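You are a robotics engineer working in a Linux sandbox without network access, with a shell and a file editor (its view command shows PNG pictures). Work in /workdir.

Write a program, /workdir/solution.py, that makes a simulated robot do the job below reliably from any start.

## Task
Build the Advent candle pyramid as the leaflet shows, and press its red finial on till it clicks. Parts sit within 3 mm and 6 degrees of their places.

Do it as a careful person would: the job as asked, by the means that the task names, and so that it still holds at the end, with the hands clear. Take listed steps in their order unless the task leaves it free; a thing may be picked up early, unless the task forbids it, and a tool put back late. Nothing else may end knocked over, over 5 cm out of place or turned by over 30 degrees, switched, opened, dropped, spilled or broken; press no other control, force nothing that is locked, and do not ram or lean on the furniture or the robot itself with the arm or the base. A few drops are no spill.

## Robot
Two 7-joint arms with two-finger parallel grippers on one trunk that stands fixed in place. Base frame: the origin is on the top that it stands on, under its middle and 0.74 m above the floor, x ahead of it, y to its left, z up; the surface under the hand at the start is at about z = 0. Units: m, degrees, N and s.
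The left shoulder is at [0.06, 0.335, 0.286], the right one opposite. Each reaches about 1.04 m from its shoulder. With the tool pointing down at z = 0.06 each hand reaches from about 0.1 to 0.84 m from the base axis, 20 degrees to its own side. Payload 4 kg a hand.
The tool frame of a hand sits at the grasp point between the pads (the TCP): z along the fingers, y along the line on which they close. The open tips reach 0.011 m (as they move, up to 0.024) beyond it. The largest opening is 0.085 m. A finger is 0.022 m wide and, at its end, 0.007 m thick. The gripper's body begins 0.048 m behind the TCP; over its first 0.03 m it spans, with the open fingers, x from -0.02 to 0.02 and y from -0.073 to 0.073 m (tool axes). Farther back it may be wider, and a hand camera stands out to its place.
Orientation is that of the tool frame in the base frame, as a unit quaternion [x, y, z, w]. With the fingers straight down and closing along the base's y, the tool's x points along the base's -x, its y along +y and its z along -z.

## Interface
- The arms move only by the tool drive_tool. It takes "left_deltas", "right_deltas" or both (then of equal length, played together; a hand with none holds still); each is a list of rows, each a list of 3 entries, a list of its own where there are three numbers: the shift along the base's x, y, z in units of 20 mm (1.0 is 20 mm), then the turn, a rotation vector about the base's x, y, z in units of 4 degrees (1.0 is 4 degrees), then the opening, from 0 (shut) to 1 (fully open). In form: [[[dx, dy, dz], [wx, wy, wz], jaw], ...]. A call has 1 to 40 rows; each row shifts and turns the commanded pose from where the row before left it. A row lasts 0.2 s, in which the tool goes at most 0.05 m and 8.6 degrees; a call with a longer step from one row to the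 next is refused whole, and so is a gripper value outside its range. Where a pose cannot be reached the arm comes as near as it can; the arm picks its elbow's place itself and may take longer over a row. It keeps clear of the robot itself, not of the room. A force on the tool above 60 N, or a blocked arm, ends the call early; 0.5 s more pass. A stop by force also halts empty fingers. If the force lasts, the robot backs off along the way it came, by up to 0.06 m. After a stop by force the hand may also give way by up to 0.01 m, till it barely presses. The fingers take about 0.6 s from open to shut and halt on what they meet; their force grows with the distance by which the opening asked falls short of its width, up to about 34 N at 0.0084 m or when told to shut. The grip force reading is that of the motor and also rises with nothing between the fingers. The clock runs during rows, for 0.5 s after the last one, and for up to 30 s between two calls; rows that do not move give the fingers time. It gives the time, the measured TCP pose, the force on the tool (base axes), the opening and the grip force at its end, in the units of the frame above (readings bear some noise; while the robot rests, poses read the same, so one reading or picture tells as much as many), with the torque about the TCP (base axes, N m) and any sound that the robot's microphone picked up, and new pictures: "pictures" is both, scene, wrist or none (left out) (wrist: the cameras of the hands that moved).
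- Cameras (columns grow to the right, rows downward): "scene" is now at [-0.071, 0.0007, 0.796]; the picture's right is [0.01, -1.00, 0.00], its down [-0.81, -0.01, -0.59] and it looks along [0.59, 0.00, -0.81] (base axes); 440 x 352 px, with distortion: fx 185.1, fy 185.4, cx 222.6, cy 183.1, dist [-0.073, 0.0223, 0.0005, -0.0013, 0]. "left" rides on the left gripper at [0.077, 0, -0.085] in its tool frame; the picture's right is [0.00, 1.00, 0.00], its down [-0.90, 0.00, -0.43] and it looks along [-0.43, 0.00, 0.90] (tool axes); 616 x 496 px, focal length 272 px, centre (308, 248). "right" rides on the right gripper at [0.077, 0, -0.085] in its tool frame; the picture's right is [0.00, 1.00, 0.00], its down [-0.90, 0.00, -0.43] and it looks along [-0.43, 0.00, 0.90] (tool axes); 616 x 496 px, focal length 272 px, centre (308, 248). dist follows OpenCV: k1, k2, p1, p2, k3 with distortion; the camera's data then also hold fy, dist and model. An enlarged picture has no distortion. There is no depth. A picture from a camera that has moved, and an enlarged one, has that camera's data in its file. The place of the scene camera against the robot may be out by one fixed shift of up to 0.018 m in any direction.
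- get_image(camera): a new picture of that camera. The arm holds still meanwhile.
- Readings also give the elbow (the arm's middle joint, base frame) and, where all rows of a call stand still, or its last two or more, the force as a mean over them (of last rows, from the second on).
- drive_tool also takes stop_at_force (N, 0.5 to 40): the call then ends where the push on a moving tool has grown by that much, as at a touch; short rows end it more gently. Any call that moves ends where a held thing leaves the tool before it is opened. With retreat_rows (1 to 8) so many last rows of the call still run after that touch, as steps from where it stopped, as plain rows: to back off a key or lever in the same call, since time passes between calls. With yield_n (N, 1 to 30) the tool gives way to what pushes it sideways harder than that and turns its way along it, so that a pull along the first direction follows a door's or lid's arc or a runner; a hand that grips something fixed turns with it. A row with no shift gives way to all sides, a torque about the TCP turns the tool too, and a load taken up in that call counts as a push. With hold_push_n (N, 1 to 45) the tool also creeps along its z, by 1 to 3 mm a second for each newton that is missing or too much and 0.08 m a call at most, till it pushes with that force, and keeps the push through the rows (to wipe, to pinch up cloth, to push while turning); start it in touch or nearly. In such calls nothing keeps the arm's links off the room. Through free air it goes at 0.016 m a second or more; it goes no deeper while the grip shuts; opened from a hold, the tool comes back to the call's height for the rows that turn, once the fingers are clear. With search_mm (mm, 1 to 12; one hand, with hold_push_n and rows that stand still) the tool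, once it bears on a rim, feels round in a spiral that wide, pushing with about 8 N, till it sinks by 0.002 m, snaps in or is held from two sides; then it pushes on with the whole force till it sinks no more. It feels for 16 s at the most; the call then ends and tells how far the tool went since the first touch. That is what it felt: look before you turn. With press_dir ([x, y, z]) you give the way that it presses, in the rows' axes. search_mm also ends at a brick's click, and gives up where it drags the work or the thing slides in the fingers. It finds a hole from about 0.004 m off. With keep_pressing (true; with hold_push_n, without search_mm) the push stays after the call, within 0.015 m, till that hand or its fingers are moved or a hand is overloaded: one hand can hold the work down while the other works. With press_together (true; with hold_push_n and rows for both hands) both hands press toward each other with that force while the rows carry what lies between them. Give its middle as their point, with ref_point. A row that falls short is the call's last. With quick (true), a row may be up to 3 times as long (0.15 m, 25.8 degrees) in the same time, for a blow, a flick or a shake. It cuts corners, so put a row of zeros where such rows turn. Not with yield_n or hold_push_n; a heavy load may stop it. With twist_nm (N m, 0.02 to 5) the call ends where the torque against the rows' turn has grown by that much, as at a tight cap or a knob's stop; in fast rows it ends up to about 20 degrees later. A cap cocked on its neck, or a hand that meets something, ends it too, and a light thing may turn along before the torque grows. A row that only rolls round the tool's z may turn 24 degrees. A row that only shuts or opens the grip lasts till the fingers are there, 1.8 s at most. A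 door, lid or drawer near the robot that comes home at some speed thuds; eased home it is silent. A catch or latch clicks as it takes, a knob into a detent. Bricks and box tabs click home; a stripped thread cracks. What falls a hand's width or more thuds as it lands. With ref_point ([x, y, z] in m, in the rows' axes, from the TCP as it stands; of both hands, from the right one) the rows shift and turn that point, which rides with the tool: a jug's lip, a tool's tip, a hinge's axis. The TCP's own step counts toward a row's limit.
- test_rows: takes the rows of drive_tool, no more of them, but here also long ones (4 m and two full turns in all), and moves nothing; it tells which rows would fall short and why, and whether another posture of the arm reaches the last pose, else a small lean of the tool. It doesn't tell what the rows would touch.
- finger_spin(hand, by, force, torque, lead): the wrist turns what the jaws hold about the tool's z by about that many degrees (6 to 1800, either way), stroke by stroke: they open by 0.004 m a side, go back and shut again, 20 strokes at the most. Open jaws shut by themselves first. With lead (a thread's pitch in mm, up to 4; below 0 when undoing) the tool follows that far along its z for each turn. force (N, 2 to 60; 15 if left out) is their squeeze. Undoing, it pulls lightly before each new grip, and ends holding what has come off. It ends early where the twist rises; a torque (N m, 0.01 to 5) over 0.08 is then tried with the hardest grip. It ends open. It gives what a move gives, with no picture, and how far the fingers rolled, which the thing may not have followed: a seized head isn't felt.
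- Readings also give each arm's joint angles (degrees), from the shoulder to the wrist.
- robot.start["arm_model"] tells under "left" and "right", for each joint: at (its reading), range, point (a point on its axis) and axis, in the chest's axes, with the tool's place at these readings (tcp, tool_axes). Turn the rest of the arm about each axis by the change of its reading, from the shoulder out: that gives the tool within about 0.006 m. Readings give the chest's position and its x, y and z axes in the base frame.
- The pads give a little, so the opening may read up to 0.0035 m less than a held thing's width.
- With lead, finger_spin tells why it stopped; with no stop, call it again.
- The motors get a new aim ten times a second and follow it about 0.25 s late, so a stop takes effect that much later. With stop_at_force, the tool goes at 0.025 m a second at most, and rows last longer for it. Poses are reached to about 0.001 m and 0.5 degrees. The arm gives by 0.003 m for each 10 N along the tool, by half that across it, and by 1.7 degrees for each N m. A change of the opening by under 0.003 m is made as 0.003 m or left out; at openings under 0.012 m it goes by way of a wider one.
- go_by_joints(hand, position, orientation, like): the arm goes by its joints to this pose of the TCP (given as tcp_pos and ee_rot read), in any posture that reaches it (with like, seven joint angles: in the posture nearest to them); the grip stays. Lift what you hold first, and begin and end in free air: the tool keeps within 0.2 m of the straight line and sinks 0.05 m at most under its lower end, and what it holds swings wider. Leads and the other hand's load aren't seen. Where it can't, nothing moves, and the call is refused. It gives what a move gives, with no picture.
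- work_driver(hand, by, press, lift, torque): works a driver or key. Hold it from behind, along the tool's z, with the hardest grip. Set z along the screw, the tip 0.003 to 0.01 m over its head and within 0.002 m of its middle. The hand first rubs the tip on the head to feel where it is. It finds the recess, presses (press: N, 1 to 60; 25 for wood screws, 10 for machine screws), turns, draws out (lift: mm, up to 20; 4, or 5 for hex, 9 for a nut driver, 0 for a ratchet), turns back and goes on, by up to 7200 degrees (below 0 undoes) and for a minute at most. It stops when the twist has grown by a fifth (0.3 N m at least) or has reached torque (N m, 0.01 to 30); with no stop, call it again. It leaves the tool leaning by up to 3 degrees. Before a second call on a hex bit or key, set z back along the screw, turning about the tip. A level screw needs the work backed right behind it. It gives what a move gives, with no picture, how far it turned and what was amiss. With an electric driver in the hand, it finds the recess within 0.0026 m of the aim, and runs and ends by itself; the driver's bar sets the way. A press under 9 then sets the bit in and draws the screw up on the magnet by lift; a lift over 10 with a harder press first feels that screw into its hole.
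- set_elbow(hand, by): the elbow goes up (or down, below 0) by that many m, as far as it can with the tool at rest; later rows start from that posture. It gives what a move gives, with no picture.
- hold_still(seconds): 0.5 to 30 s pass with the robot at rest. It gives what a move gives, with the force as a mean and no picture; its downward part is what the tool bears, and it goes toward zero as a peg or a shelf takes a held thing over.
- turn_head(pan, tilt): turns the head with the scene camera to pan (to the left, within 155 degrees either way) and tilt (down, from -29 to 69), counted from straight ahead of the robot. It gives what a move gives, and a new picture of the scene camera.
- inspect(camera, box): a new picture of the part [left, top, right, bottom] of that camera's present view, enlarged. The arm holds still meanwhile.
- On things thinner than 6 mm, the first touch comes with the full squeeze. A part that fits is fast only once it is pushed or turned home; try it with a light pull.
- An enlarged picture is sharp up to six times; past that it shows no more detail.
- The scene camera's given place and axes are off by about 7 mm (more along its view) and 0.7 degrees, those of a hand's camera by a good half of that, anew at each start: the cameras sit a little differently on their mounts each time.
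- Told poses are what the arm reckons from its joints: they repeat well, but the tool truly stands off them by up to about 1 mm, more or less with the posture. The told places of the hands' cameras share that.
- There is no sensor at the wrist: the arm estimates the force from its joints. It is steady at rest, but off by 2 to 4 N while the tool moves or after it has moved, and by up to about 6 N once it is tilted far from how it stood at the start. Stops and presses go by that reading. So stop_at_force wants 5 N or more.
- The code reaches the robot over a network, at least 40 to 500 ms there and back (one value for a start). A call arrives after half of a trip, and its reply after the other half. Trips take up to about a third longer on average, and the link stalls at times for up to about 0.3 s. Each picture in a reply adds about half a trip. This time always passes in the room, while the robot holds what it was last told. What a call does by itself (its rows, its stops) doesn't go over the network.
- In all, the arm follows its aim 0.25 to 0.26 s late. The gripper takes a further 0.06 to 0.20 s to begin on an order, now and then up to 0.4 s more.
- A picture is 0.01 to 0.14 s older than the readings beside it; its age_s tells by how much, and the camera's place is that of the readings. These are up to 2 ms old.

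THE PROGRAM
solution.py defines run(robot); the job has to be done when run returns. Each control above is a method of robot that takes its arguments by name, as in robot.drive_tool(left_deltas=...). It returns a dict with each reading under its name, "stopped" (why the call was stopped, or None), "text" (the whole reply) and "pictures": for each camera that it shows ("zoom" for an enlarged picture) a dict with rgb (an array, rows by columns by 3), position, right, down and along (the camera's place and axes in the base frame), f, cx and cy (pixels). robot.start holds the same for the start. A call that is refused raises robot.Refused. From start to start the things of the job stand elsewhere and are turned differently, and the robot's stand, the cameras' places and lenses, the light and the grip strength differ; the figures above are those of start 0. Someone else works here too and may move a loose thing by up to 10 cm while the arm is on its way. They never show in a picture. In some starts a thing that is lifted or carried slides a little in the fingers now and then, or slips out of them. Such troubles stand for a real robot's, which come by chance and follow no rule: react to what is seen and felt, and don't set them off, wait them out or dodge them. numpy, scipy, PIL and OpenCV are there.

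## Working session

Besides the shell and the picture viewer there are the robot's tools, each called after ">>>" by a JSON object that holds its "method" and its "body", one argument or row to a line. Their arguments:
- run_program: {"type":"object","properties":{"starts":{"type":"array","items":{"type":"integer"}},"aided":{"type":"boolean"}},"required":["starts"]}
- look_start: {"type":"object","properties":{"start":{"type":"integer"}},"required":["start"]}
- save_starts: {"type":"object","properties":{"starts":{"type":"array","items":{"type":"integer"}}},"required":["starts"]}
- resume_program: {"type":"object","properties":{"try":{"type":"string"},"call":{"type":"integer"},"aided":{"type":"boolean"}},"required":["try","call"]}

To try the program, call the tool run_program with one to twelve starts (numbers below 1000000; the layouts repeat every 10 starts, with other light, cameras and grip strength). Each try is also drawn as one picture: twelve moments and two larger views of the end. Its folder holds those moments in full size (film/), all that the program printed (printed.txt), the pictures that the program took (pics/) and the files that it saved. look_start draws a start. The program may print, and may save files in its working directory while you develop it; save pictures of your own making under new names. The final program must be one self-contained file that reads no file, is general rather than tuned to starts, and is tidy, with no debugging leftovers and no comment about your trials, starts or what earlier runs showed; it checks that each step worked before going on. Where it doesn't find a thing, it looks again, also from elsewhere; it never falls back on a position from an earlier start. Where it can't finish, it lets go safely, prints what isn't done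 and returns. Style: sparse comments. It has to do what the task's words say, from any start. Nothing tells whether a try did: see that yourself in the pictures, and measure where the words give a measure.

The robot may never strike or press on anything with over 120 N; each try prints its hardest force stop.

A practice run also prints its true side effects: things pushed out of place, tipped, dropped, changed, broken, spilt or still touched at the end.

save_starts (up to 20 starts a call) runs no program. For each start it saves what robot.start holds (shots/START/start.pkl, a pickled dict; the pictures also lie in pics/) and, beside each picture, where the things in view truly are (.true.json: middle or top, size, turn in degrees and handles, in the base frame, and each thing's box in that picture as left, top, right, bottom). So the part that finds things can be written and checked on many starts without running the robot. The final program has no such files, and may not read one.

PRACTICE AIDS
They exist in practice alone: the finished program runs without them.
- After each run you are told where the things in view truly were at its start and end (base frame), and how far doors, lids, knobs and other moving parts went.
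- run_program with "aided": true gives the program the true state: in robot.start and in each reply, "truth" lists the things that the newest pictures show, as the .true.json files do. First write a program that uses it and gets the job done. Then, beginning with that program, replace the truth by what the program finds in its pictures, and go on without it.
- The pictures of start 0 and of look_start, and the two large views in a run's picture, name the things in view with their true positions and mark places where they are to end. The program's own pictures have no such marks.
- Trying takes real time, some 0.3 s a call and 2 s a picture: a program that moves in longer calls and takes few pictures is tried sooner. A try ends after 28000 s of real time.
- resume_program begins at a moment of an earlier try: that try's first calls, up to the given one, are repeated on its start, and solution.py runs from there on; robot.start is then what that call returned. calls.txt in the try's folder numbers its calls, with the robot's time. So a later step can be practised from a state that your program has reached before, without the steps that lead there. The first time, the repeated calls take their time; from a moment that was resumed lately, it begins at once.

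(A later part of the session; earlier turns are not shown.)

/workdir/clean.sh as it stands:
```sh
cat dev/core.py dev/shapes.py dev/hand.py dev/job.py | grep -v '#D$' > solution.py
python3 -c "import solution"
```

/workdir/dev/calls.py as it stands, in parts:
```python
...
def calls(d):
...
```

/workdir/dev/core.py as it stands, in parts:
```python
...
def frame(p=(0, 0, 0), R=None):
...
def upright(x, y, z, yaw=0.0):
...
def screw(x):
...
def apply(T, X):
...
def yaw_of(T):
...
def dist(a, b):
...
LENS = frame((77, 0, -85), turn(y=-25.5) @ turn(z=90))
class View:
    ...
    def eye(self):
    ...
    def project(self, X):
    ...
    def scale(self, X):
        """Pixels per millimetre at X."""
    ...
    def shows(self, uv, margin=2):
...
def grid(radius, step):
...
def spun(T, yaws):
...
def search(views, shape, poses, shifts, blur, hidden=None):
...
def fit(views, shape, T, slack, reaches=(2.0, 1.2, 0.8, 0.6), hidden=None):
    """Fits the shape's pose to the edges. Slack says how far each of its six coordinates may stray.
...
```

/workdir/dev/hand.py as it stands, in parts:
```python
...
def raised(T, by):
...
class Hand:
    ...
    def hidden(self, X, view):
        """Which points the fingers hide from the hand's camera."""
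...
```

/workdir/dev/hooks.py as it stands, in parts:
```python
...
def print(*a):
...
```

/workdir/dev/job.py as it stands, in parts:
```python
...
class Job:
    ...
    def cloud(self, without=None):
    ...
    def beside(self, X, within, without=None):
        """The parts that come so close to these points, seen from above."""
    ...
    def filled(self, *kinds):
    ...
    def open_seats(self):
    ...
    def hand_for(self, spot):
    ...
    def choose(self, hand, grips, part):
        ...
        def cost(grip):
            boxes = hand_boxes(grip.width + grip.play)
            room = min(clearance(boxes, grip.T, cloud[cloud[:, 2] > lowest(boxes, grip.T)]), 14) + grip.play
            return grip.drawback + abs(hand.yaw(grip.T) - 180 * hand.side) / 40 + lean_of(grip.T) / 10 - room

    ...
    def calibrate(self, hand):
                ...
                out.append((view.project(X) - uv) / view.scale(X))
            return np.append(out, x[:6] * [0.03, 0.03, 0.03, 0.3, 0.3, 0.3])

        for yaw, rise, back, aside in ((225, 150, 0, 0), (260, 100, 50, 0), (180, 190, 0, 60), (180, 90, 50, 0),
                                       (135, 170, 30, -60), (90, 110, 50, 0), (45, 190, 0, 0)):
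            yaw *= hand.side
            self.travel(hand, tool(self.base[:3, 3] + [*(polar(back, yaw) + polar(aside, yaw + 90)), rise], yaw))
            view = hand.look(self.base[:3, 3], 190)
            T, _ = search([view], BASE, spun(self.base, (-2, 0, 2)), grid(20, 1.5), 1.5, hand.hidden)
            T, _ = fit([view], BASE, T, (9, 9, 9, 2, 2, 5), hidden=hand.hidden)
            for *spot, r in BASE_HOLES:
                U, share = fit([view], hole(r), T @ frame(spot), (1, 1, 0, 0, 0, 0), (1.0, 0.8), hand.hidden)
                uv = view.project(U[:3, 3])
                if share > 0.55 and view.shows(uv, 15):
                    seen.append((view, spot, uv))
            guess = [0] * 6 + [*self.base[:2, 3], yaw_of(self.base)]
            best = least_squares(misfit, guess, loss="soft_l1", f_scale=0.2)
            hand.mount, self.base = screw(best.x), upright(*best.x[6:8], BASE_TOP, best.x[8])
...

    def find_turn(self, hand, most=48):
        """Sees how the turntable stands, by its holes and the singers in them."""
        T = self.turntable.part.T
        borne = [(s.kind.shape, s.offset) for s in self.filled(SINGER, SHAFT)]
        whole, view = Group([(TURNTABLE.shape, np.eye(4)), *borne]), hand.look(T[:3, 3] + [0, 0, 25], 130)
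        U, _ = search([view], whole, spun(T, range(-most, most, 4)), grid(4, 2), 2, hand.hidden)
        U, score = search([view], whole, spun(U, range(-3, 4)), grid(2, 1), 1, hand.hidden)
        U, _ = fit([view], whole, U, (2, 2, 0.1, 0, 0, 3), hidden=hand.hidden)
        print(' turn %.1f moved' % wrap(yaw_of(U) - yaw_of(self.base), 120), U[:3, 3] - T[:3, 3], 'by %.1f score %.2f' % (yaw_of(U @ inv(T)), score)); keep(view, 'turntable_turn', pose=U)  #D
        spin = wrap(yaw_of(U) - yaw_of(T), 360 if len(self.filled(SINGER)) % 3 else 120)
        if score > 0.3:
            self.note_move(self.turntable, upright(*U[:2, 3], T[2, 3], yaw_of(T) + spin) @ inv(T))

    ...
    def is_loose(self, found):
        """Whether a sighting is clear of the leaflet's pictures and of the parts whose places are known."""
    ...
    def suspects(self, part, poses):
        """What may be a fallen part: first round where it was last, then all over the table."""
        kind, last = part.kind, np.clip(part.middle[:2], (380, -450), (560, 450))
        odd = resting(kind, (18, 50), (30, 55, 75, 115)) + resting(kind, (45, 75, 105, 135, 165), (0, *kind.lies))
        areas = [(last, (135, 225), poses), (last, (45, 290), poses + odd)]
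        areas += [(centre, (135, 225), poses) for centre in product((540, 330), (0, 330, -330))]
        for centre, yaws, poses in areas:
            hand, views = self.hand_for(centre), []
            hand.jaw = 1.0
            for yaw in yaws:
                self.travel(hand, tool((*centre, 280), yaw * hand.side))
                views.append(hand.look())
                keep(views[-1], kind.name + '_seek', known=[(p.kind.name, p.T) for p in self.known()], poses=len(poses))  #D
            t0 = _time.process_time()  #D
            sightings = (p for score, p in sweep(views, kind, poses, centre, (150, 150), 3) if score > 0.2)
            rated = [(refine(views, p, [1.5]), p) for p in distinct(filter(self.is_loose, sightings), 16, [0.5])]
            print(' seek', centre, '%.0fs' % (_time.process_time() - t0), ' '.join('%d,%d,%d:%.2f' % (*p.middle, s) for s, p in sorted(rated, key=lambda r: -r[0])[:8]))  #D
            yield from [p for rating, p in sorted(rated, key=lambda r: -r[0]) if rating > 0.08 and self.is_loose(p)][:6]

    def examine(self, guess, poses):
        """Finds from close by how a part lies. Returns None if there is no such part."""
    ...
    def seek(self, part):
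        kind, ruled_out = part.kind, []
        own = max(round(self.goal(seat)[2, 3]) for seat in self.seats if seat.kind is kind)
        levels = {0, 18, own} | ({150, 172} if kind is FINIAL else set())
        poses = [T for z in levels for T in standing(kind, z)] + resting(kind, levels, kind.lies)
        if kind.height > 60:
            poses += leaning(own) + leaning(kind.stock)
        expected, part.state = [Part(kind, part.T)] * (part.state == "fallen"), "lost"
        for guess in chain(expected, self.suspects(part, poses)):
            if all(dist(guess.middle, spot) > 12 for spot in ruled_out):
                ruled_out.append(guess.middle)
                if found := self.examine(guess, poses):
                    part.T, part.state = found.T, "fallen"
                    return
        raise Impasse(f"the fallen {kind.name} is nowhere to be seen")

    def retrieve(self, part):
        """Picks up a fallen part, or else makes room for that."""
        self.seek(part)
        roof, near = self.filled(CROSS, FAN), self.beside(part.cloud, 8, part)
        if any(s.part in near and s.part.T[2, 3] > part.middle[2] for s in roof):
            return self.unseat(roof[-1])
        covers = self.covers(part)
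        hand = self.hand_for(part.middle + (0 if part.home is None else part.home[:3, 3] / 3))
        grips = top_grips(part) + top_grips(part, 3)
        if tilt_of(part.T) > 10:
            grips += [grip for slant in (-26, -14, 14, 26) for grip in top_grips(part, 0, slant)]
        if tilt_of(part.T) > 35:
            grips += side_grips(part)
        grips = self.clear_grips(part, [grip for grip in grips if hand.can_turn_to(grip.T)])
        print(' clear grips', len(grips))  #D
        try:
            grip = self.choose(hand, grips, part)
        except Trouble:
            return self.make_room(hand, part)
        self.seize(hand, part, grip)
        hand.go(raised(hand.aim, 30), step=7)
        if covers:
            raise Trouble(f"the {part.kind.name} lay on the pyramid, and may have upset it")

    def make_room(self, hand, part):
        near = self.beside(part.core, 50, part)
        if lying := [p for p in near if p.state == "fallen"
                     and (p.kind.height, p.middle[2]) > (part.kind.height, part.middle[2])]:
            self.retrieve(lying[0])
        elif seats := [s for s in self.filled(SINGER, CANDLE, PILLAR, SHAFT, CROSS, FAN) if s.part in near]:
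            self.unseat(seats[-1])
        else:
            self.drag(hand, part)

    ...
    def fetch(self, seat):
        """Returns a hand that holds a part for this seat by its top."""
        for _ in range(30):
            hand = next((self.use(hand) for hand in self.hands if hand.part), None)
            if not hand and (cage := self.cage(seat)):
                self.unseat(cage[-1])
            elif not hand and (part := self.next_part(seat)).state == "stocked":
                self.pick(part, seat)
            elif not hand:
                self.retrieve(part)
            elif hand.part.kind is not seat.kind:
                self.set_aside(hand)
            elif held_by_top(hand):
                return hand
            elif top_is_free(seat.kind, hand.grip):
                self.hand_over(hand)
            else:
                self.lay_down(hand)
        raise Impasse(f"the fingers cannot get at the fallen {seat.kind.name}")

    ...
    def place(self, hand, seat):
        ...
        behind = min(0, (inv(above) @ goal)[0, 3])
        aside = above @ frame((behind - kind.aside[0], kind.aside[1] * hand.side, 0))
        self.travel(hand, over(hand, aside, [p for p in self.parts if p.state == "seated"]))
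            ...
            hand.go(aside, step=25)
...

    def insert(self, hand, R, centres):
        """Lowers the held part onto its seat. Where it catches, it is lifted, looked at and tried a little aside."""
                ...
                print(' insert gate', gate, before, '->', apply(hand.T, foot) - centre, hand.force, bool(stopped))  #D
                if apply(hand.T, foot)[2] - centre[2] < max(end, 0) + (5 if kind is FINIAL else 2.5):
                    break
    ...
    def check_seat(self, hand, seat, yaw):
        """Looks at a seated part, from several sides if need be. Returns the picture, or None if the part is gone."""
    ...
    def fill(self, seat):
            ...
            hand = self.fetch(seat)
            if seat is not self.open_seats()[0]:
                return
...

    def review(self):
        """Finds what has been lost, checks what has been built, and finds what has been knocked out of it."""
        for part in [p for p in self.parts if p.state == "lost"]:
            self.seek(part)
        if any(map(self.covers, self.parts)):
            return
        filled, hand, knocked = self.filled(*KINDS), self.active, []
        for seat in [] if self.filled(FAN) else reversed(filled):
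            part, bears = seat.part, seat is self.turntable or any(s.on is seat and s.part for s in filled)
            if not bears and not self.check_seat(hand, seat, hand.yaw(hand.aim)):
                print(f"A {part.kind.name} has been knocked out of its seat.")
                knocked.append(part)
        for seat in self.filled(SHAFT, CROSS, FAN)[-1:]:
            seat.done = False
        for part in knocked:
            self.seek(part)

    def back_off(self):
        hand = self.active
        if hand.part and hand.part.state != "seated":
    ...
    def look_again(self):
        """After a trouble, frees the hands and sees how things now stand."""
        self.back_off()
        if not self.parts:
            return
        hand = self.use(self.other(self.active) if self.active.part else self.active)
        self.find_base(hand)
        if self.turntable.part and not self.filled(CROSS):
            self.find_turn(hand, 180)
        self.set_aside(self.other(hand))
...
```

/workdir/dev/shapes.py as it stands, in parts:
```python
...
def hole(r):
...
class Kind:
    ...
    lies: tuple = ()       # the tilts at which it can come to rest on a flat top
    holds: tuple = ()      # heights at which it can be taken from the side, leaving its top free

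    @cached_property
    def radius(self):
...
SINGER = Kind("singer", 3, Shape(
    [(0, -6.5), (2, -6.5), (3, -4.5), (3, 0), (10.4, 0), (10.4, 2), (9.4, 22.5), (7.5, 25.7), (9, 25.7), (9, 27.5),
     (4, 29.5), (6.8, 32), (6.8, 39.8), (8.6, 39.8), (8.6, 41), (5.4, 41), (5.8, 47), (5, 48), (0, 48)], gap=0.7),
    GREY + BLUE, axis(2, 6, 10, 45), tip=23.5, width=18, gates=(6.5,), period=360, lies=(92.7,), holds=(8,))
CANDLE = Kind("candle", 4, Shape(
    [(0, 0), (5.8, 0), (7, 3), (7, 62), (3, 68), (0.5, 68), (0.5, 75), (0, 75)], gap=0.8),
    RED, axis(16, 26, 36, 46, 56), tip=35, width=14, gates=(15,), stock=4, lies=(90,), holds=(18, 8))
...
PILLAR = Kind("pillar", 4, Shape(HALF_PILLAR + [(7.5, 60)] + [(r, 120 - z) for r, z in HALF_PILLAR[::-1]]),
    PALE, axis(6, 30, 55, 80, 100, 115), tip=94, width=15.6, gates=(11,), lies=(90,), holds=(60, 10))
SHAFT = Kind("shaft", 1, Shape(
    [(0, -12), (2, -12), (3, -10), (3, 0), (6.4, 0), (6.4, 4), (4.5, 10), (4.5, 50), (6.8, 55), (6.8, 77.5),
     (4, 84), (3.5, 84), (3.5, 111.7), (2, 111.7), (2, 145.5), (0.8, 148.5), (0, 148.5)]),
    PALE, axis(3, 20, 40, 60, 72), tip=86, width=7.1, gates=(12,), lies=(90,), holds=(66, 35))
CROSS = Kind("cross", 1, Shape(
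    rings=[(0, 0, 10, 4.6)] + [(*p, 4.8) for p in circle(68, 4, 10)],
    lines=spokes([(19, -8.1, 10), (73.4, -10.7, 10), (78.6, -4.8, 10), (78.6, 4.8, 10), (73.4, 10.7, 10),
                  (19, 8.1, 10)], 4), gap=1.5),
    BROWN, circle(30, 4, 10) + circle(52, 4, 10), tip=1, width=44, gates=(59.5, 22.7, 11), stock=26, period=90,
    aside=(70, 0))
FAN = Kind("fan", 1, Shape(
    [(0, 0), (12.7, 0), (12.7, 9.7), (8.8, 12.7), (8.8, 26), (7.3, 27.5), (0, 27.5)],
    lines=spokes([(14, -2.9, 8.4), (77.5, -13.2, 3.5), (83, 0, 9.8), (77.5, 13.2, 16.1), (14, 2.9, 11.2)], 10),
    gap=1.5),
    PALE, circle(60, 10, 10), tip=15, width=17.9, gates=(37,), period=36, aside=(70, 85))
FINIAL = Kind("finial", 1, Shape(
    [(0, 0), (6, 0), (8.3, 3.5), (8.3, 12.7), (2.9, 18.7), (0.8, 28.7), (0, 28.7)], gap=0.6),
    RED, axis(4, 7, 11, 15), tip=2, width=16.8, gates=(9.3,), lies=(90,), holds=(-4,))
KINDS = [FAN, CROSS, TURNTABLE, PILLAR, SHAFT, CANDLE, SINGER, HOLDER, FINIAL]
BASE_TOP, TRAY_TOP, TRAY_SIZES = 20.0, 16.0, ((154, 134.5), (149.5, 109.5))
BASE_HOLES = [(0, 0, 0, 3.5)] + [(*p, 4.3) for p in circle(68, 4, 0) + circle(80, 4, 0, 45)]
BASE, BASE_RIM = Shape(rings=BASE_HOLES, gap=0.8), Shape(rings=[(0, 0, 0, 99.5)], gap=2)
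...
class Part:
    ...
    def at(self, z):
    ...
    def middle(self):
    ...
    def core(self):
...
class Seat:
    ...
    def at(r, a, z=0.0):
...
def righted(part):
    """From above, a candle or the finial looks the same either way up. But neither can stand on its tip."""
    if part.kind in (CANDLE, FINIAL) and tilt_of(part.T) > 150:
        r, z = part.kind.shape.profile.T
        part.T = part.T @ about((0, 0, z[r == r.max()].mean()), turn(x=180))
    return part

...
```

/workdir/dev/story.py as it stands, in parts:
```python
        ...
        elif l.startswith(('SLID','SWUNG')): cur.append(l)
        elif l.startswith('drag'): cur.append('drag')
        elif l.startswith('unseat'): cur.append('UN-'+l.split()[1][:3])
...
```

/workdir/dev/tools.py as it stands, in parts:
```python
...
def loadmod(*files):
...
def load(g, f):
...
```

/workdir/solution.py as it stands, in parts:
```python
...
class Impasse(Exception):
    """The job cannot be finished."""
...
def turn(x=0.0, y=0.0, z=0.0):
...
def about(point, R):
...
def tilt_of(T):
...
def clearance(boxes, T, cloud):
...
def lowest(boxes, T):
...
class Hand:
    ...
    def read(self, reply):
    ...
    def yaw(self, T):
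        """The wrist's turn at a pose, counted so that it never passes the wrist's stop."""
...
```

```bash
cd /workdir; cat > dev/t_cal.py <<'E'
import sys, glob, json, pickle, re
sys.path.insert(0,'/workdir/dev')
from tools import *
from PIL import Image
g=loadmod('dev/core.py','dev/shapes.py','dev/hand.py'); globals().update({k:v for k,v in g.items() if not k.startswith('__')})
def sets(d):
    f=open(d+'/calls.pk','rb'); tcps=[]
    while len(tcps)<120:
        try: n,name,kw,r=pickle.load(f)
        except EOFError: break
        tcps.append({h:(np.array(r[h+'_tcp_pos'])*1000, r[h+'_ee_rot']) for h in ('left','right')})
    out=[]; cur=None
    for fn in sorted(glob.glob(d+'/pics/0[0-8]*.png')):
        if '/000_' in fn: continue
        j=json.load(open(fn[:-3]+'json'))
        if 'zoom' not in fn:
            cur=[]; out.append((fn.split('_')[-1][:-4],cur))
        if cur is None: continue
        j['rgb']=np.array(Image.open(fn).convert('RGB'))
        R=np.stack([j[k] for k in ('right','down','along')],1)@LENS[:3,:3].T
        tcp=np.array(j['position'])*1000-R@LENS[:3,3]
        best=min((t[h][0] for t in tcps for h in t),key=lambda p:dist(p,tcp))
        cur.append((j,best if dist(best,tcp)<3 else tcp))
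    return [(n,s) for n,s in out if len(s)==8]
def hidden_for(mount):
    class H: pass
    h=H(); h.mount=mount; h.gap=85
    return lambda X,v: Hand.hidden(h,X,v)
def cal(pics, base, new, verbose=False):
    mount=np.eye(4); seen=[]; counts=[]
    def misfit(x):
        T, mount, out = upright(x[6], x[7], BASE_TOP, x[8]), screw(x), []
        for view, spot, uv in seen:
            view.T, X = view.told @ mount, apply(T, spot)
            out.append((view.project(X) - uv) / view.scale(X))
        return np.append(out, x[:6] * [0.03, 0.03, 0.03, 0.3, 0.3, 0.3])
    for j,tcp in pics:
        view=View(j,tcp,mount); hid=hidden_for(mount); n0=len(seen); sh=[]
        if new:
            T,_=search([view],BASE,[raised(T,dz) for T in spun(base,(-2,0,2)) for dz in (0,-6,6,-12,12)],grid(20,1.5),1.5,hid)
        else:
            T,_=search([view],BASE,spun(base,(-2,0,2)),grid(20,1.5),1.5,hid)
        T,_=fit([view],BASE,T,(9,9,9,2,2,5),hidden=hid)
        for *spot,r in BASE_HOLES:
            U=T@frame(spot)
            if new>1: U,_=search([view],hole(r),[U],grid(3,.5),.7,hid)
            U,share=fit([view],hole(r),U,(1,1,0,0,0,0),(1.0,0.8),hid); sh.append(share)
            uv=view.project(U[:3,3])
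            if share>0.55 and view.shows(uv,15): seen.append((view,spot,uv))
        best=least_squares(misfit,[0]*6+[*base[:2,3],yaw_of(base)],loss='soft_l1',f_scale=.2)
        mount,base=screw(best.x),upright(*best.x[6:8],BASE_TOP,best.x[8]); counts.append(len(seen)-n0)
        if verbose: print('   ',np.array(sh),T[:3,3],best.x)
    return counts,best.x,best.fun.std()
if __name__=='__main__':
  for d in sys.argv[2:]:
    d='/workdir/runs/'+d
    bases=[l for l in open(d+'/log.txt') if l.startswith('base')]
    for (name,s),l in zip(sets(d),bases):
        x=[float(a) for a in re.findall(r'-?\d+\.?\d*',l)]
        for new in eval(sys.argv[1]):
            c,X,sd=cal(s[1:],upright(x[0],x[1],20,x[3]),new,len(sys.argv)==3)
            print(d[-12:],name,new,c,X,'%.3f'%sd)
E
python3 dev/t_cal.py '[0]' 032_start623 2>&1 | head -12; python3 dev/t_cal.py '[0,1,2]' 032_start623 031_start608 026_start8 031_start600 024_start107
```

```text
    [0.42 0.16 0.18 0.11 0.11 0.29 0.32 0.31 0.33] [518.12 -45.73  18.12] [  0.    0.    0.    0.    0.    0.  518.5 -45.5   2. ]
    [0.41 0.1  0.17 0.12 0.11 0.26 0.28 0.3  0.33] [516.87 -48.59  17.22] [  0.    0.    0.    0.    0.    0.  518.5 -45.5   2. ]
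    [0.42 0.14 0.1  0.09 0.1  0.36 0.29 0.31 0.3 ] [520.5  -48.62  20.51] [  0.    0.    0.    0.    0.    0.  518.5 -45.5   2. ]
    [0.42 0.09 0.11 0.09 0.12 0.33 0.31 0.33 0.25] [518.73 -48.29  17.9 ] [  0.    0.    0.    0.    0.    0.  518.5 -45.5   2. ]
    [0.42 0.12 0.15 0.08 0.06 0.32 0.29 0.28 0.45] [521.6  -47.14  19.18] [  0.    0.    0.    0.    0.    0.  518.5 -45.5   2. ]
    [0.39 0.08 0.08 0.08 0.14 0.34 0.29 0.31 0.29] [521.56 -49.63  17.67] [  0.    0.    0.    0.    0.    0.  518.5 -45.5   2. ]
    [0.42 0.53 0.1  0.62 0.98 0.37 0.31 0.83 0.57] [521.58 -51.01  15.2 ] [ -0.     2.55  -7.56  -0.07  -0.02  -0.01 521.28 -51.38   2.74]
032_start623 left 0 [0, 0, 0, 0, 0, 0, 3] [ -0.     2.55  -7.56  -0.07  -0.02  -0.01 521.28 -51.38   2.74] 0.079
    [0.39 0.15 0.19 0.11 0.11 0.31 0.31 0.35 0.37] [518.14 -45.88  19.64] [  0.     0.     0.     0.     0.     0.   518.77 -45.88   2.7 ]
    [0.46 0.1  0.27 0.09 0.13 0.32 0.29 0.3  0.36] [517.   -49.27  17.26] [  0.     0.     0.     0.     0.     0.   518.77 -45.88   2.7 ]
    [0.39 0.13 0.11 0.11 0.1  0.3  0.31 0.33 0.27] [520.22 -48.8   19.73] [  0.     0.     0.     0.     0.     0.   518.77 -45.88   2.7 ]
    [0.41 0.17 0.11 0.11 0.21 0.36 0.31 0.33 0.31] [519.82 -47.23  17.27] [  0.     0.     0.     0.     0.     0.   518.77 -45.88   2.7 ]
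032_start623 left 0 [0, 0, 0, 0, 0, 0, 3] [ -0.     2.55  -7.56  -0.07  -0.02  -0.01 521.28 -51.38   2.74] 0.079
032_start623 left 1 [6, 5, 5, 6, 4, 6, 5] [  1.28   3.65  -8.51   0.09   0.33  -0.26 519.01 -49.47   3.2 ] 0.167
032_start623 left 2 [6, 7, 5, 6, 4, 6, 5] [  1.15   3.38  -8.37   0.05   0.35  -0.27 519.04 -49.45   3.24] 0.219
032_start623 left 0 [0, 0, 0, 0, 0, 0, 2] [ -0.     2.53  -7.28  -0.03  -0.01  -0.01 521.37 -51.24   2.87] 0.072
032_start623 left 1 [6, 7, 6, 5, 4, 6, 5] [  1.76   5.06  -8.39   0.45   0.26  -0.38 518.96 -49.53   3.3 ] 0.203
032_start623 left 2 [6, 8, 5, 6, 4, 6, 4] [  1.53   4.64  -8.25   0.39   0.3   -0.28 519.02 -49.5    3.2 ] 0.213
032_start623 right 0 [9, 8, 9, 9, 8, 9, 9] [ -0.79  -0.95  -1.52   0.02  -0.22  -0.16 518.72 -49.76   3.27] 0.160
032_start623 right 1 [9, 8, 9, 9, 8, 9, 9] [ -0.79  -0.95  -1.52   0.02  -0.22  -0.16 518.72 -49.76   3.27] 0.160
032_start623 right 2 [9, 8, 9, 9, 8, 9, 9] [ -0.8   -0.95  -1.49   0.03  -0.22  -0.14 518.74 -49.75   3.24] 0.180
031_start608 left 0 [9, 9, 9, 8, 9, 8, 9] [  0.92   1.31   1.02  -0.01   0.19   0.52 495.75 -29.57 -25.75] 0.194
031_start608 left 1 [9, 9, 9, 8, 9, 8, 9] [  0.92   1.31   1.02  -0.01   0.19   0.52 495.75 -29.57 -25.75] 0.194
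031_start608 left 2 [9, 9, 9, 8, 9, 8, 9] [  0.92   1.31   1.02  -0.01   0.19   0.52 495.75 -29.57 -25.75] 0.194
031_start608 right 0 [0, 0, 1, 1, 9, 8, 9] [ -4.53   4.04  -7.99  -0.06   0.01   0.2  495.86 -28.3  -25.04] 0.115
031_start608 right 1 [9, 7, 9, 8, 9, 8, 9] [ -4.05   3.57  -8.2   -0.13  -0.07   0.2  496.01 -28.16 -25.03] 0.208
031_start608 right 2 [9, 7, 9, 8, 9, 8, 9] [ -4.08   3.55  -8.16  -0.13  -0.06   0.21 496.01 -28.16 -25.05] 0.210
031_start608 right 0 [1, 0, 0, 3, 8, 8, 9] [ -4.16   1.91  -8.34  -0.52  -0.08   0.25 495.83 -27.92 -25.11] 0.107
031_start608 right 1 [9, 7, 9, 9, 8, 8, 9] [ -4.26   2.88  -8.3   -0.29  -0.09   0.49 495.89 -27.95 -25.34] 0.162
031_start608 right 2 [9, 7, 9, 9, 8, 8, 9] [ -4.26   2.83  -8.28  -0.3   -0.09   0.49 495.89 -27.95 -25.34] 0.162
s/026_start8 left 0 [8, 9, 9, 8, 9, 7, 8] [  1.32   0.77  -0.21  -0.09   0.43  -0.29 495.85 -28.57 -25.42] 0.233
s/026_start8 left 1 [8, 9, 9, 8, 9, 7, 8] [  1.32   0.77  -0.21  -0.09   0.43  -0.29 495.85 -28.57 -25.42] 0.233
s/026_start8 left 2 [8, 9, 9, 8, 9, 7, 8] [  1.3    0.83  -0.08  -0.06   0.43  -0.28 495.85 -28.59 -25.43] 0.232
s/026_start8 right 0 [0, 1, 3, 4, 6, 6, 5] [ -3.98   0.4    7.81   0.09  -0.13  -0.06 494.68 -27.96 -25.26] 0.196
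s/026_start8 right 1 [5, 5, 5, 4, 6, 5, 5] [ -4.04   0.8    8.14   0.17  -0.1    0.02 494.71 -28.16 -25.33] 0.219
s/026_start8 right 2 [6, 4, 5, 4, 8, 5, 5] [ -4.03   0.71   8.35   0.19  -0.11   0.02 494.78 -28.13 -25.34] 0.248
s/026_start8 right 0 [4, 5, 5, 5, 6, 7, 6] [ -3.57   0.72   7.86   0.18  -0.19  -0.04 494.74 -28.05 -25.3 ] 0.211
s/026_start8 right 1 [4, 5, 5, 6, 6, 6, 6] [ -3.69   0.96   7.84   0.24  -0.16  -0.02 494.77 -28.03 -25.29] 0.231
s/026_start8 right 2 [4, 5, 5, 5, 7, 7, 5] [ -3.54   0.72   8.04   0.22  -0.18  -0.07 494.76 -28.06 -25.27] 0.254
031_start600 left 0 [1, 0, 1, 0, 1, 6, 7] [  2.66  -1.51  12.24  -0.41  -0.68   0.43 543.68 -32.57 -14.38] 0.171
031_start600 left 1 [8, 8, 9, 7, 8, 6, 7] [  0.65  -2.97  12.42  -0.69  -0.19   0.39 543.87 -32.82 -14.15] 0.374
031_start600 left 2 [9, 8, 9, 7, 8, 6, 7] [  0.7   -2.94  12.52  -0.67  -0.19   0.36 543.85 -32.82 -14.14] 0.376
031_start600 right 0 [3, 8, 9, 9, 8, 9, 9] [ -1.23   0.69   6.88   0.16  -0.24   0.26 544.06 -32.71 -14.05] 0.354
031_start600 right 1 [9, 8, 9, 9, 8, 9, 9] [ -1.24   0.57   6.86   0.12  -0.23   0.27 544.1  -32.76 -14.04] 0.344
031_start600 right 2 [9, 8, 9, 9, 8, 9, 9] [ -1.24   0.57   6.86   0.12  -0.23   0.27 544.1  -32.76 -14.04] 0.344
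024_start107 left 0 [4, 8, 9, 9, 8, 9, 9] [ -1.47   1.56   6.15   0.35   0.17  -0.14 495.28 -18.65   9.06] 0.305
024_start107 left 1 [8, 8, 9, 9, 8, 9, 9] [ -1.44   1.61   6.26   0.38   0.16  -0.14 495.31 -18.67   9.05] 0.310
024_start107 left 2 [8, 8, 9, 9, 8, 9, 9] [ -1.44   1.61   6.26   0.38   0.16  -0.14 495.31 -18.67   9.05] 0.310
024_start107 right 0 [5, 6, 5, 6, 6, 6, 6] [  0.09   2.16  -5.33   0.06  -0.09  -0.37 496.48 -17.38   9.49] 0.149
024_start107 right 1 [6, 6, 6, 6, 6, 6, 6] [ -0.     2.12  -5.41   0.05  -0.07  -0.38 496.5  -17.39   9.51] 0.173
024_start107 right 2 [6, 6, 6, 6, 7, 6, 6] [  0.11   2.08  -5.18   0.06  -0.1   -0.36 496.48 -17.41   9.48] 0.218
```

```bash
cd /workdir; ls runs/032_start616 | grep -i "cross_ex" | head -4; ls runs/032_start617 | grep fan_seek | head -20; cat dev/showf.py; grep -h "measure singer\|measure pillar\|measure shaft\|measure cross\|knocked" runs/032_start6{19,20,13,21,22}/log.txt | awk '/measure cross/{c=1} c' | sed 's/\[.*\]//' | awk '{printf "%s:%s ", substr($2,1,3), ($1=="A"?"KNOCK":$6)}' | fold -w 200
```

```text
606_cross_examine0.pkl
606_cross_examine1.pkl
606_cross_examine2.pkl
612_cross_examine0.pkl
712_fan_seek.pkl
714_fan_seek.pkl
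716_fan_seek.pkl
718_fan_seek.pkl
741_fan_seek.pkl
743_fan_seek.pkl
745_fan_seek.pkl
747_fan_seek.pkl
750_fan_seek.pkl
752_fan_seek.pkl
755_fan_seek.pkl
757_fan_seek.pkl
759_fan_seek.pkl
761_fan_seek.pkl
764_fan_seek.pkl
766_fan_seek.pkl
import sys; sys.path.insert(0,'/workdir/dev')
from show import *
fs=[f for p in sys.argv[1:] for f in sorted(glob.glob('/workdir/runs/'+p+'*.pkl'))]
cols=2 if len(fs)<=2 else 3 if len(fs)<=12 else 4
k=min(1,1300/cols/616)
ims=[picture(f,k) for f in fs]
cv2.imwrite('/workdir/v/sv.png',vcat([cat(ims[i:i+cols]) for i in range(0,len(ims),cols)]))
cro:0.80 sha:0.71 pil:0.63 pil:0.67 pil:0.62 pil:0.59 sin:0.70 sin:0.68 sin:0.71 sha:0.69 cro:0.71 cro:0.71 sha:0.36 pil:0.54 pil:0.55 pil:0.49 pil:0.34 sin:0.71 sin:0.05 sin:0.04 sin:0.05 sin:KNOCK s
in:0.77 cro:0.72 sha:0.49 pil:0.67 pil:0.60 pil:0.55 pil:0.65 sin:0.78 sin:0.70 sin:0.68 sin:0.71 sin:0.74 pil:0.66 pil:0.65 pil:0.68 pil:0.66 pil:0.67 pil:0.57 pil:0.67 pil:0.68 pil:0.62 pil:0.60 pil
:0.67 pil:0.65 sha:0.64 sha:0.46 cro:0.76 cro:0.70 sin:0.72 sin:0.73 sin:0.76 sin:0.78 sin:0.77 sin:0.71 sin:0.74 sin:0.77 sin:0.73 sin:0.72 sin:0.77 sin:0.73 sin:0.71 sin:0.78 sin:0.73 sin:0.71 sin:0
.71 sin:0.70 sin:0.74 pil:0.68 pil:0.68 pil:0.68 pil:0.68 pil:0.68 pil:0.61 pil:0.65 pil:0.65 pil:0.62 pil:0.63 pil:0.67 pil:0.67 sha:0.65 sha:0.44 cro:0.82 cro:0.75 cro:0.70 sha:0.29 sha:0.27 sha:0.3
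2 sha:KNOCK pil:0.53 pil:0.55 pil:0.43 pil:0.43 sin:0.75 sin:0.22 sin:0.06 sin:0.06 sin:KNOCK sin:0.76 cro:0.75 pil:0.68 pil:0.61 pil:0.59 pil:0.68 sin:0.78 sin:0.69 sin:0.69 sin:0.70 sin:0.77 pil:0.6
7 pil:0.69 pil:0.67 pil:0.69 pil:0.69 pil:0.61 pil:0.65 pil:0.66 pil:0.62 pil:0.65 pil:0.67 pil:0.65 sha:0.65 sha:0.47 cro:0.80 cro:0.72 sin:0.72 sin:0.74 sin:0.75 sin:0.71 sin:0.74 sin:0.73 sin:0.78 
sin:0.78 sin:0.69 sin:0.68 sin:0.70 sin:0.75 sin:0.72 sin:0.70 sin:0.75 sin:0.73 sin:0.68 pil:0.66 pil:0.65 pil:0.68 pil:0.64 pil:0.65 pil:0.56 pil:0.65 pil:0.65 pil:0.62 pil:0.65 pil:0.65 pil:0.70 sh
a:0.67 sha:0.49 cro:0.76 sha:0.22 sha:0.44 sha:0.57 pil:0.67 pil:0.61 pil:0.68 pil:0.61 sin:0.65 sin:0.51 sin:0.74 sha:0.69 cro:0.80 cro:0.66 cro:0.77 sha:0.20 sha:0.26 sha:0.29 sha:KNOCK pil:0.58 pil
:0.53 pil:0.39 pil:0.47 sin:0.73 sin:0.67 sin:0.05 sin:0.74 sin:0.72 sin:0.73 sin:0.73 sin:0.71 sin:0.73 sin:0.78 sin:0.71 sin:0.71 pil:0.63 pil:0.63 pil:0.67 pil:0.67 pil:0.66 pil:0.55 pil:0.63 pil:0
.68 pil:0.61 pil:0.62 pil:0.62 pil:0.71 pil:0.67 pil:0.58 sin:0.75 sin:0.74 sin:0.75 pil:0.68 sha:0.65 sha:0.49 cro:0.80 cro:0.70 cro:0.74 sha:0.22 sha:0.22 sha:0.24 sha:KNOCK pil:0.56 pil:0.50 pil:0.
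33 pil:0.47 cro:0.78 pil:0.54 pil:0.20 pil:0.59 pil:0.51 pil:0.49 sin:0.08 sin:0.75 sin:0.74 sin:0.02 sin:0.75 cro:0.79 sha:0.51 cro:0.81 cro:0.70 sin:0.69 sin:0.73 sin:0.73 sin:0.72 sin:0.73 sin:0.78
 sin:0.71 sin:0.68 pil:0.68 pil:0.68 pil:0.65 pil:0.63 pil:0.64 pil:0.52 pil:0.66 pil:0.69 pil:0.60 pil:0.63 pil:0.65 pil:0.67 sha:0.65 pil:0.63 pil:0.66 pil:0.63 pil:0.46 sin:0.70 sin:0.70 sin:0.70 s
ha:0.48 cro:0.78 sha:0.21 sha:0.39 sha:0.49 pil:0.63 pil:0.64 pil:0.70 pil:0.72 sin:0.28 sin:0.74 sin:0.78 sin:0.74 sha:0.66 cro:0.81 cro:0.69 cro:0.75 sha:0.25 sha:0.28 sha:0.30 sha:KNOCK pil:0.54 pi
l:0.53 pil:0.43 pil:0.40 sin:0.75 sin:0.38 sin:0.24 sin:0.73 
```

```bash
cd /workdir; python3 dev/showf.py 032_start616/606_cross_examine0 032_start616/606_cross_examine2 032_start617/712 032_start617/714 032_start617/745 032_start617/747
```

```text
(no output)
```

View /workdir/v/sv.png

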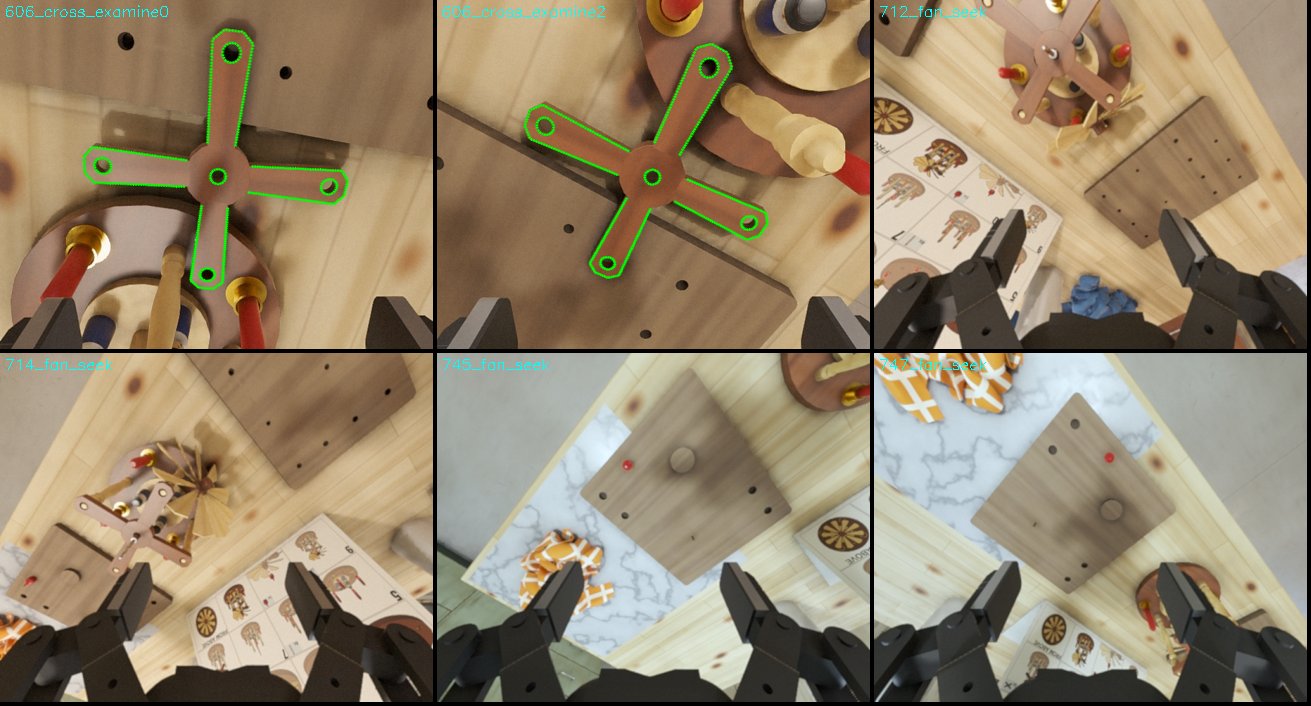

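```bash
cd /workdir; grep -n "singer call" -A 200 runs/032_start618/log.txt | grep -v "chose\|grip \[" | head -75 | cut -c1-170
```

```text
69:singer call 161
71- measure singer [ 603.19 -309.48   15.99] moved [ 0.53 -0.95 -0.01] yaw -0.0 score 0.71 share 0.84
72- measure singer [ 603.07 -308.86   16.  ] moved [-0.12  0.62 -0.  ] yaw -0.0 score 0.71 share 0.79
74- closed yaw -180 lean 0 gap 18.0 [ 0.1  1.4 -0.9] off [-0.47  0.26  0.04]
76- seat yaw -197 [525.12 -42.86  31.  ] moved [-0.01 -0.19 -0.  ] score 0.88 share 0.97
78- insert gate 6.5 [0.46 0.43 9.7 ] -> [ 0.15 -0.07 -0.5 ] [ 0.3 -0.9  3.9] False
79- turn 0.3 moved [-0.63 -0.16 -0.  ] by -0.0 score 0.70
80- measure singer [524.32 -42.9   31.01] moved [-0.16  0.14  0.01] yaw -24.9 score 0.73 share 0.74
81- check singer off [-0.17 -0.05 -0.  ] error -0.0 orbit 0
82:singer call 186
84- measure singer [ 596.88 -359.98   15.99] moved [ 0.23  0.55 -0.01] yaw -0.0 score 0.71 share 0.84
85- measure singer [ 597.17 -360.52   16.01] moved [ 0.28 -0.54  0.01] yaw 0.0 score 0.73 share 0.82
87- closed yaw -150 lean 0 gap 18.0 [-0.3 -0.3  1.8] off [ 0.42  0.21 -0.06]
89- seat yaw -42 [493.41   3.57  31.  ] moved [ 0.77  1.06 -0.  ] score 0.88 share 0.97
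90- seat yaw -42 [493.66   3.53  31.  ] moved [ 0.25 -0.05 -0.  ] score 0.86 share 0.96
92- insert gate 6.5 [0.5  0.29 9.61] -> [ 0.1   0.39 -0.59] [-0.1  1.7  3.8] False
93- turn 0.4 moved [1.07 0.6  0.04] by 0.1 score 0.76
94- measure singer [493.7    2.81  31.  ] moved [-0.97 -1.32  0.  ] yaw 95.2 score 0.75 share 0.77
95- check singer off [ 0.05 -0.3  -0.  ] error -1.8 orbit 0
96:singer call 213
98- measure singer [ 590.85 -412.31   16.01] moved [ 0.19 -1.78  0.01] yaw 0.0 score 0.72 share 0.80
100- closed yaw -150 lean 0 gap 18.0 [-0.4  0.1  1.4] off [ 0.04 -0.39  0.24]
102- seat yaw -287 [469.3  -47.01  31.  ] moved [-1.09  0.2  -0.  ] score 0.87 share 0.98
103- seat yaw -287 [469.22 -47.09  31.  ] moved [-0.07 -0.08 -0.  ] score 0.89 share 0.98
105-DROP singer G row 1 [470.4 -47.8 118.2]
106-   [227 drive_tool] the held thing left the tool
107-Trouble: the singer slipped out of the fingers
108-base right [495.68 -29.2   20.  ] yaw -25.3 score 0.73
109- turn 0.1 moved [-0.18 -0.24 -0.04] by -120.4 score 0.76
110- seek [469.64 -47.74] 27s 493,2,56:0.43 492,2,36:0.25 375,-230,25:0.16 556,-8,23:0.10 555,-6,26:0.09 456,22,23:0.06 558,-40,26:0.06 457,22,27:0.06
111- examine singer [493.02   1.93  56.32] tilt 0.5 axis [-0.01  0.    1.  ] low 25.8 [0.45 1.   0.12 1.   0.45 1.   0.07 1.   0.03 1.   0.04 1.  ]
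112- measure singer [524.71 -41.96  30.98] moved [-0.16  0.38 -0.01] yaw -23.3 score 0.73 share 0.70
113- measure singer [469.54 -46.81  31.  ] moved [-0.43  0.17  0.  ] yaw -145.1 score 0.69 share 0.71
114- measure holder [419.56 -55.95  19.95] moved [-0.33  0.51 -0.06] yaw 4.8 score 0.64 share 0.66
115- measure holder [ 521.78 -104.86   19.95] moved [-0.41  0.02 -0.05] yaw 4.8 score 0.64 share 0.61
116- measure holder [468.72  46.51  19.95] moved [-0.09  0.39 -0.05] yaw 49.8 score 0.67 share 0.65
117- measure holder [570.96  -2.24  19.95] moved [ 0.16 -0.04 -0.06] yaw 49.8 score 0.67 share 0.68
118:singer call 255
119- examine singer [492.76   2.35  55.85] tilt 0.4 axis [-0.    0.01  1.  ] low 25.3 [0.5  1.   0.11 1.   0.5  1.   0.07 1.   0.03 1.   0.03 1.  ]
120- clear grips 40
122- closed yaw -180 lean 0 gap 18.0 [-0.6 -0.7  1. ] off [-0.43 -0.32  0.19]
124- seat yaw -85 [493.06   2.67  31.  ] moved [-0.4  -0.35 -0.  ] score 0.86 share 0.96
125- seat yaw -85 [493.17   2.69  31.  ] moved [ 0.11  0.01 -0.  ] score 0.86 share 0.96
127- insert gate 6.5 [0.3  0.23 9.45] -> [0.9  0.43 0.35] [-0.9  1.6  3.7] False
128- turn -0.1 moved [ 0.35 -0.25 -0.01] by -0.2 score 0.71
129- measure singer [493.87   2.42  31.01] moved [ 0.26 -0.03  0.02] yaw 94.7 score 0.78 share 0.77
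130- turn 0.0 moved [ 0.06 -0.21  0.03] by 0.1 score 0.73
131- measure singer [492.82   2.56  30.99] moved [-1.02  0.36 -0.  ] yaw 94.8 score 0.67 share 0.76
132- turn -0.4 moved [-1.09  0.29 -0.05] by -0.4 score 0.73
133- measure singer [493.12   3.47  30.99] moved [ 1.17  0.59 -0.  ] yaw 94.5 score 0.70 share 0.78
134- check singer off [ 0.12  0.59 -0.  ] error -97.6 orbit 0
136- closed yaw -183 lean 0 gap 17.7 [0.6 0.4 1.6] off [ 0.25 -0.11 -0.26]
137- turn -0.2 moved [ 0.16  0.97 -0.07] by 0.1 score 0.71
138- measure singer [493.26   3.86  31.  ] moved [ 0.05 -0.57  0.01] yaw 94.6 score 0.68 share 0.77
139- turn -0.3 moved [ 0.01 -0.04 -0.01] by -0.0 score 0.72
140- measure singer [493.75   3.51  30.99] moved [ 0.47 -0.31 -0.  ] yaw 94.6 score 0.75 share 0.75
141- check singer off [ 0.64 -0.29 -0.  ] error 5.3 orbit 0
143- closed yaw -181 lean 0 gap 18.0 [-0.5  1.1  1.1] off [-0.26 -0.65 -0.46]
144- turn -0.7 moved [-0.11 -0.77  0.01] by -0.5 score 0.77
145- measure singer [493.01   3.36  31.  ] moved [-0.9   0.6   0.01] yaw 94.1 score 0.74 share 0.80
146- turn -0.7 moved [-0.15  0.16  0.05] by 0.0 score 0.77
147- measure singer [493.21   4.12  30.99] moved [ 0.35  0.61 -0.01] yaw 94.1 score 0.67 share 0.77
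148- turn -0.5 moved [ 0.34  0.74 -0.03] by 0.2 score 0.70
149- measure singer [493.88   3.85  30.99] moved [ 0.44 -1.01 -0.01] yaw 94.3 score 0.75 share 0.76
150- check singer off [ 0.52 -0.1  -0.  ] error -3.3 orbit 0
151-candle call 327
153- measure candle [404.67 208.96   3.99] moved [ 0.46  1.57 -0.01] yaw 0.0 score 0.80 share 0.84
155- closed yaw 180 lean 0 gap 13.9 [-0.2 -1.2  1.3] off [-0.07 -0.16  0.1 ]
157- seat yaw 185 [419.5  -56.57  23.97] moved [-0.07 -0.62 -0.03] score 0.64 share 0.65
158- seat yaw 185 [419.33 -56.43  23.93] moved [-0.16  0.14 -0.05] score 0.62 share 0.68
160- insert gate 15 [ 0.27  0.05 17.77] -> [ 0.27 -0.05  0.07] [-0.4 -0.8  4.9] False
161- measure candle [419.78 -56.53  23.91] moved [ 0.44 -0.1  -0.02] yaw 4.8 score 0.73 share 0.84
162- check candle off [ 0.21 -0.58 -0.08] error 0.0 orbit 0
163-candle call 350
165- measure candle [349.43 209.25   4.  ] moved [ 1.22  1.86 -0.  ] yaw -0.0 score 0.79 share 0.84
```

```bash
cd /workdir; cp dev/job.py dev/job_v3f.py; python3 - <<'E'
import re
def sub(f, a, b):
    s=open(f).read(); assert s.count(a)==1, (f, a, s.count(a)); open(f,'w').write(s.replace(a,b))
J='dev/job.py'; S='dev/shapes.py'
# calibration
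sub(J, """            T, _ = search([view], BASE, spun(self.base, (-2, 0, 2)), grid(20, 1.5), 1.5, hand.hidden)
""", """            poses = [raised(T, z) for T in spun(self.base, (-2, 0, 2)) for z in (0, -6, 6, -12, 12)]
            T, _ = search([view], BASE, poses, grid(20, 1.5), 1.5, hand.hidden)
""")
# choose
sub(J, """            room = min(clearance(boxes, grip.T, cloud[cloud[:, 2] > lowest(boxes, grip.T)]), 14) + grip.play
""", """            around = (cloud[:, 2] > lowest(boxes, grip.T)) & (np.hypot(*(cloud - grip.T[:3, 3])[:, :2].T) > 9)
            room = min(clearance(boxes, grip.T, cloud[around]), 14) + grip.play
""")
sub(J, "frame((behind - kind.aside[0], kind.aside[1] * hand.side, 0))", "frame((behind - kind.aside[0], -kind.aside[1] * hand.side, 0))")
# find_turn
sub(J, "def find_turn(self, hand, most=48):", "def find_turn(self, hand, thirds=(0,)):")
sub(J, """        U, _ = search([view], whole, spun(T, range(-most, most, 4)), grid(4, 2), 2, hand.hidden)
""", """        fits = [search([view], whole, spun(T, range(a - 60, a + 60, 4)), grid(4, 2), 2, hand.hidden) for a in thirds]
        U, _ = max(fits, key=lambda f: f[1] + 0.04 * (f is fits[0]))
""")
# seek
sub(J, """        kind, last = part.kind, np.clip(part.middle[:2], (380, -450), (560, 450))
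""", """        kind, last, tried = part.kind, np.clip(part.middle[:2], (380, -450), (560, 450)), []
""")
sub(J, """            yield from [p for rating, p in sorted(rated, key=lambda r: -r[0]) if rating > 0.08 and self.is_loose(p)][:6]
""", """            for p in [p for rating, p in sorted(rated, key=lambda r: -r[0]) if rating > 0.08 and self.is_loose(p)][:6]:
                if all(dist(p.middle, spot) > 12 for spot in tried):
                    tried.append(p.middle)
                    yield p
""")
sub(J, """        kind, ruled_out = part.kind, []
        own = max(round(self.goal(seat)[2, 3]) for seat in self.seats if seat.kind is kind)
        levels""", """        \"\"\"Finds a part that has fallen. It may have dropped straight into its seat, or back onto its tray.\"\"\"
        kind, goals = part.kind, {seat: self.goal(seat) for seat in self.seats if seat.kind is part.kind}
        own = max(round(T[2, 3]) for T in goals.values())
        levels""")
sub(J, """        expected, part.state = [Part(kind, part.T)] * (part.state == "fallen"), "lost"
        for guess in chain(expected, self.suspects(part, poses)):
            if all(dist(guess.middle, spot) > 12 for spot in ruled_out):
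                ruled_out.append(guess.middle)
                if found := self.examine(guess, poses):
                    part.T, part.state = found.T, "fallen"
                    return
        raise Impasse(f"the fallen {kind.name} is nowhere to be seen")
""", """        below = [T for T in (*goals.values(), part.home) if T is not None and dist(T[:2, 3], part.T[:2, 3]) < 15]
        expected, part.state = [Part(kind, T) for T in ([part.T] if part.state == "fallen" else below)], "lost"
        for guess in chain(expected, self.suspects(part, poses)):
            if found := self.examine(guess, poses):
                break
        else:
            raise Impasse(f"the fallen {kind.name} is nowhere to be seen")
        part.T, part.state = found.T, "fallen"
        for seat, goal in goals.items():
            x, y, z = part.at(0) - goal[:3, 3]
            if not seat.part and np.hypot(x, y) < 5 and abs(z) < kind.proud and tilt_of(part.T) < 8:
                print(' adopted', x, y, z)  #D
                part.T, part.state, seat.part = upright(*part.T[:2, 3], goal[2, 3], yaw_of(part.T)), "seated", part
""")
sub(J, """        self.seek(part)
        roof, near =""", """        self.seek(part)
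        if part.state == "seated":
            return
        roof, near =""")
sub(J, "near = self.beside(part.core, 50, part)", "near = self.beside(part.core, 85 if part.kind.wide else 50, part)")
sub(J, "(5 if kind is FINIAL else 2.5)", "kind.proud")
sub(J, """        \"\"\"Returns a hand that holds a part for this seat by its top.\"\"\"
        for _ in range(30):
""", """        \"\"\"Returns a hand that holds a part for this seat by its top, or None if one is found in the seat.\"\"\"
        for _ in range(30):
            if seat.part:
                return None
""")
sub(J, "            if seat is not self.open_seats()[0]:", "            if not hand or seat is not self.open_seats()[0]:")
i=open(J).read().index("    def review(self):"); k=open(J).read().index("    def back_off(self):")
s=open(J).read()
s=s[:i]+'''    def review(self):
        """Finds what has been lost, checks what is in view of the pyramid, and finds what has been knocked out."""
        for part in [p for p in self.parts if p.state == "lost"]:
            self.seek(part)
        in_view = self.filled(*(() if self.filled(FAN) else (CANDLE, CROSS) if self.filled(CROSS) else KINDS))
        knocked = []
        for seat in reversed(in_view):
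            part = seat.part
            if seat is not self.turntable and not any(s.on is seat and s.part for s in in_view):
                hand = self.hand_for(part.middle)
                if not self.check_seat(hand, seat, hand.yaw(hand.aim)):
                    print(f"A {part.kind.name} has been knocked out of its seat.")
                    knocked.append(part)
        for seat in self.filled(SHAFT, CROSS, FAN)[-1:] if self.filled(PILLAR) else self.filled(SINGER):
            seat.done = False
        for part in knocked:
            self.seek(part)

'''+s[k:]
open(J,'w').write(s)
sub(J, """        self.back_off()
        if not self.parts:
            return
""", """        self.back_off()
        for part in [p for p in self.parts if p.state == "lost" and p.kind.wide]:
            self.seek(part)
        if not self.parts or any(map(self.covers, self.parts)):
            return
""")
sub(J, "self.find_turn(hand, 180)", "self.find_turn(hand, (0, 120, 240))")
sub(S, """    holds: tuple = ()      # heights at which it can be taken from the side, leaving its top free
""", """    holds: tuple = ()      # heights at which it can be taken from the side, leaving its top free
    proud: float = 2.5     # how high it may stand, and yet be in its seat
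""")
sub(S, "lies=(90,), holds=(-4,))", "lies=(90,), holds=(-4,), proud=5)")
sub(S, '''    """From above, a candle or the finial looks the same either way up. But neither can stand on its tip."""
    if part.kind in (CANDLE, FINIAL) and tilt_of(part.T) > 150:
        r, z = part.kind.shape.profile.T
        part.T = part.T @ about((0, 0, z[r == r.max()].mean()), turn(x=180))
''', '''    """The cross is the same either way up. A candle or the finial only looks so, and cannot stand on its tip."""
    if tilt_of(part.T) > {CROSS: 90, CANDLE: 150, FINIAL: 150}.get(part.kind, 180):
        X = part.kind.shape.cloud
        widest = X[np.hypot(*X[:, :2].T) > part.kind.radius - 0.1]
        part.T = part.T @ about((0, 0, widest[:, 2].mean()), turn(x=180))
''')
s=open('dev/story.py').read()
s=s.replace("        elif l.startswith('drag')","        elif l.startswith('adopted'): cur.append('ADOPT')\n        elif l.startswith('drag')")
open('dev/story.py','w').write(s)
E
sh clean.sh; python3 - <<'E'
import sys; sys.path.insert(0,'/workdir')
from solution import *
for k in (CROSS,CANDLE,FINIAL):
    p=righted(Part(k,frame((0,0,100),turn(x=180)))); print(k.name,p.T[:3,3],tilt_of(p.T))
E
awk 'length>120' solution.py; python3 -m pyflakes solution.py 2>&1 | head
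```

```text
cross [ 0.0000000e+00 -3.6739404e-15  8.0000000e+01] 0.0
candle [ 0.00000000e+00 -1.19403063e-14  3.50000000e+01] 0.0
finial [ 0.00000000e+00 -2.97589172e-15  8.38000000e+01] 0.0
python3.13: No module named pyflakes
```

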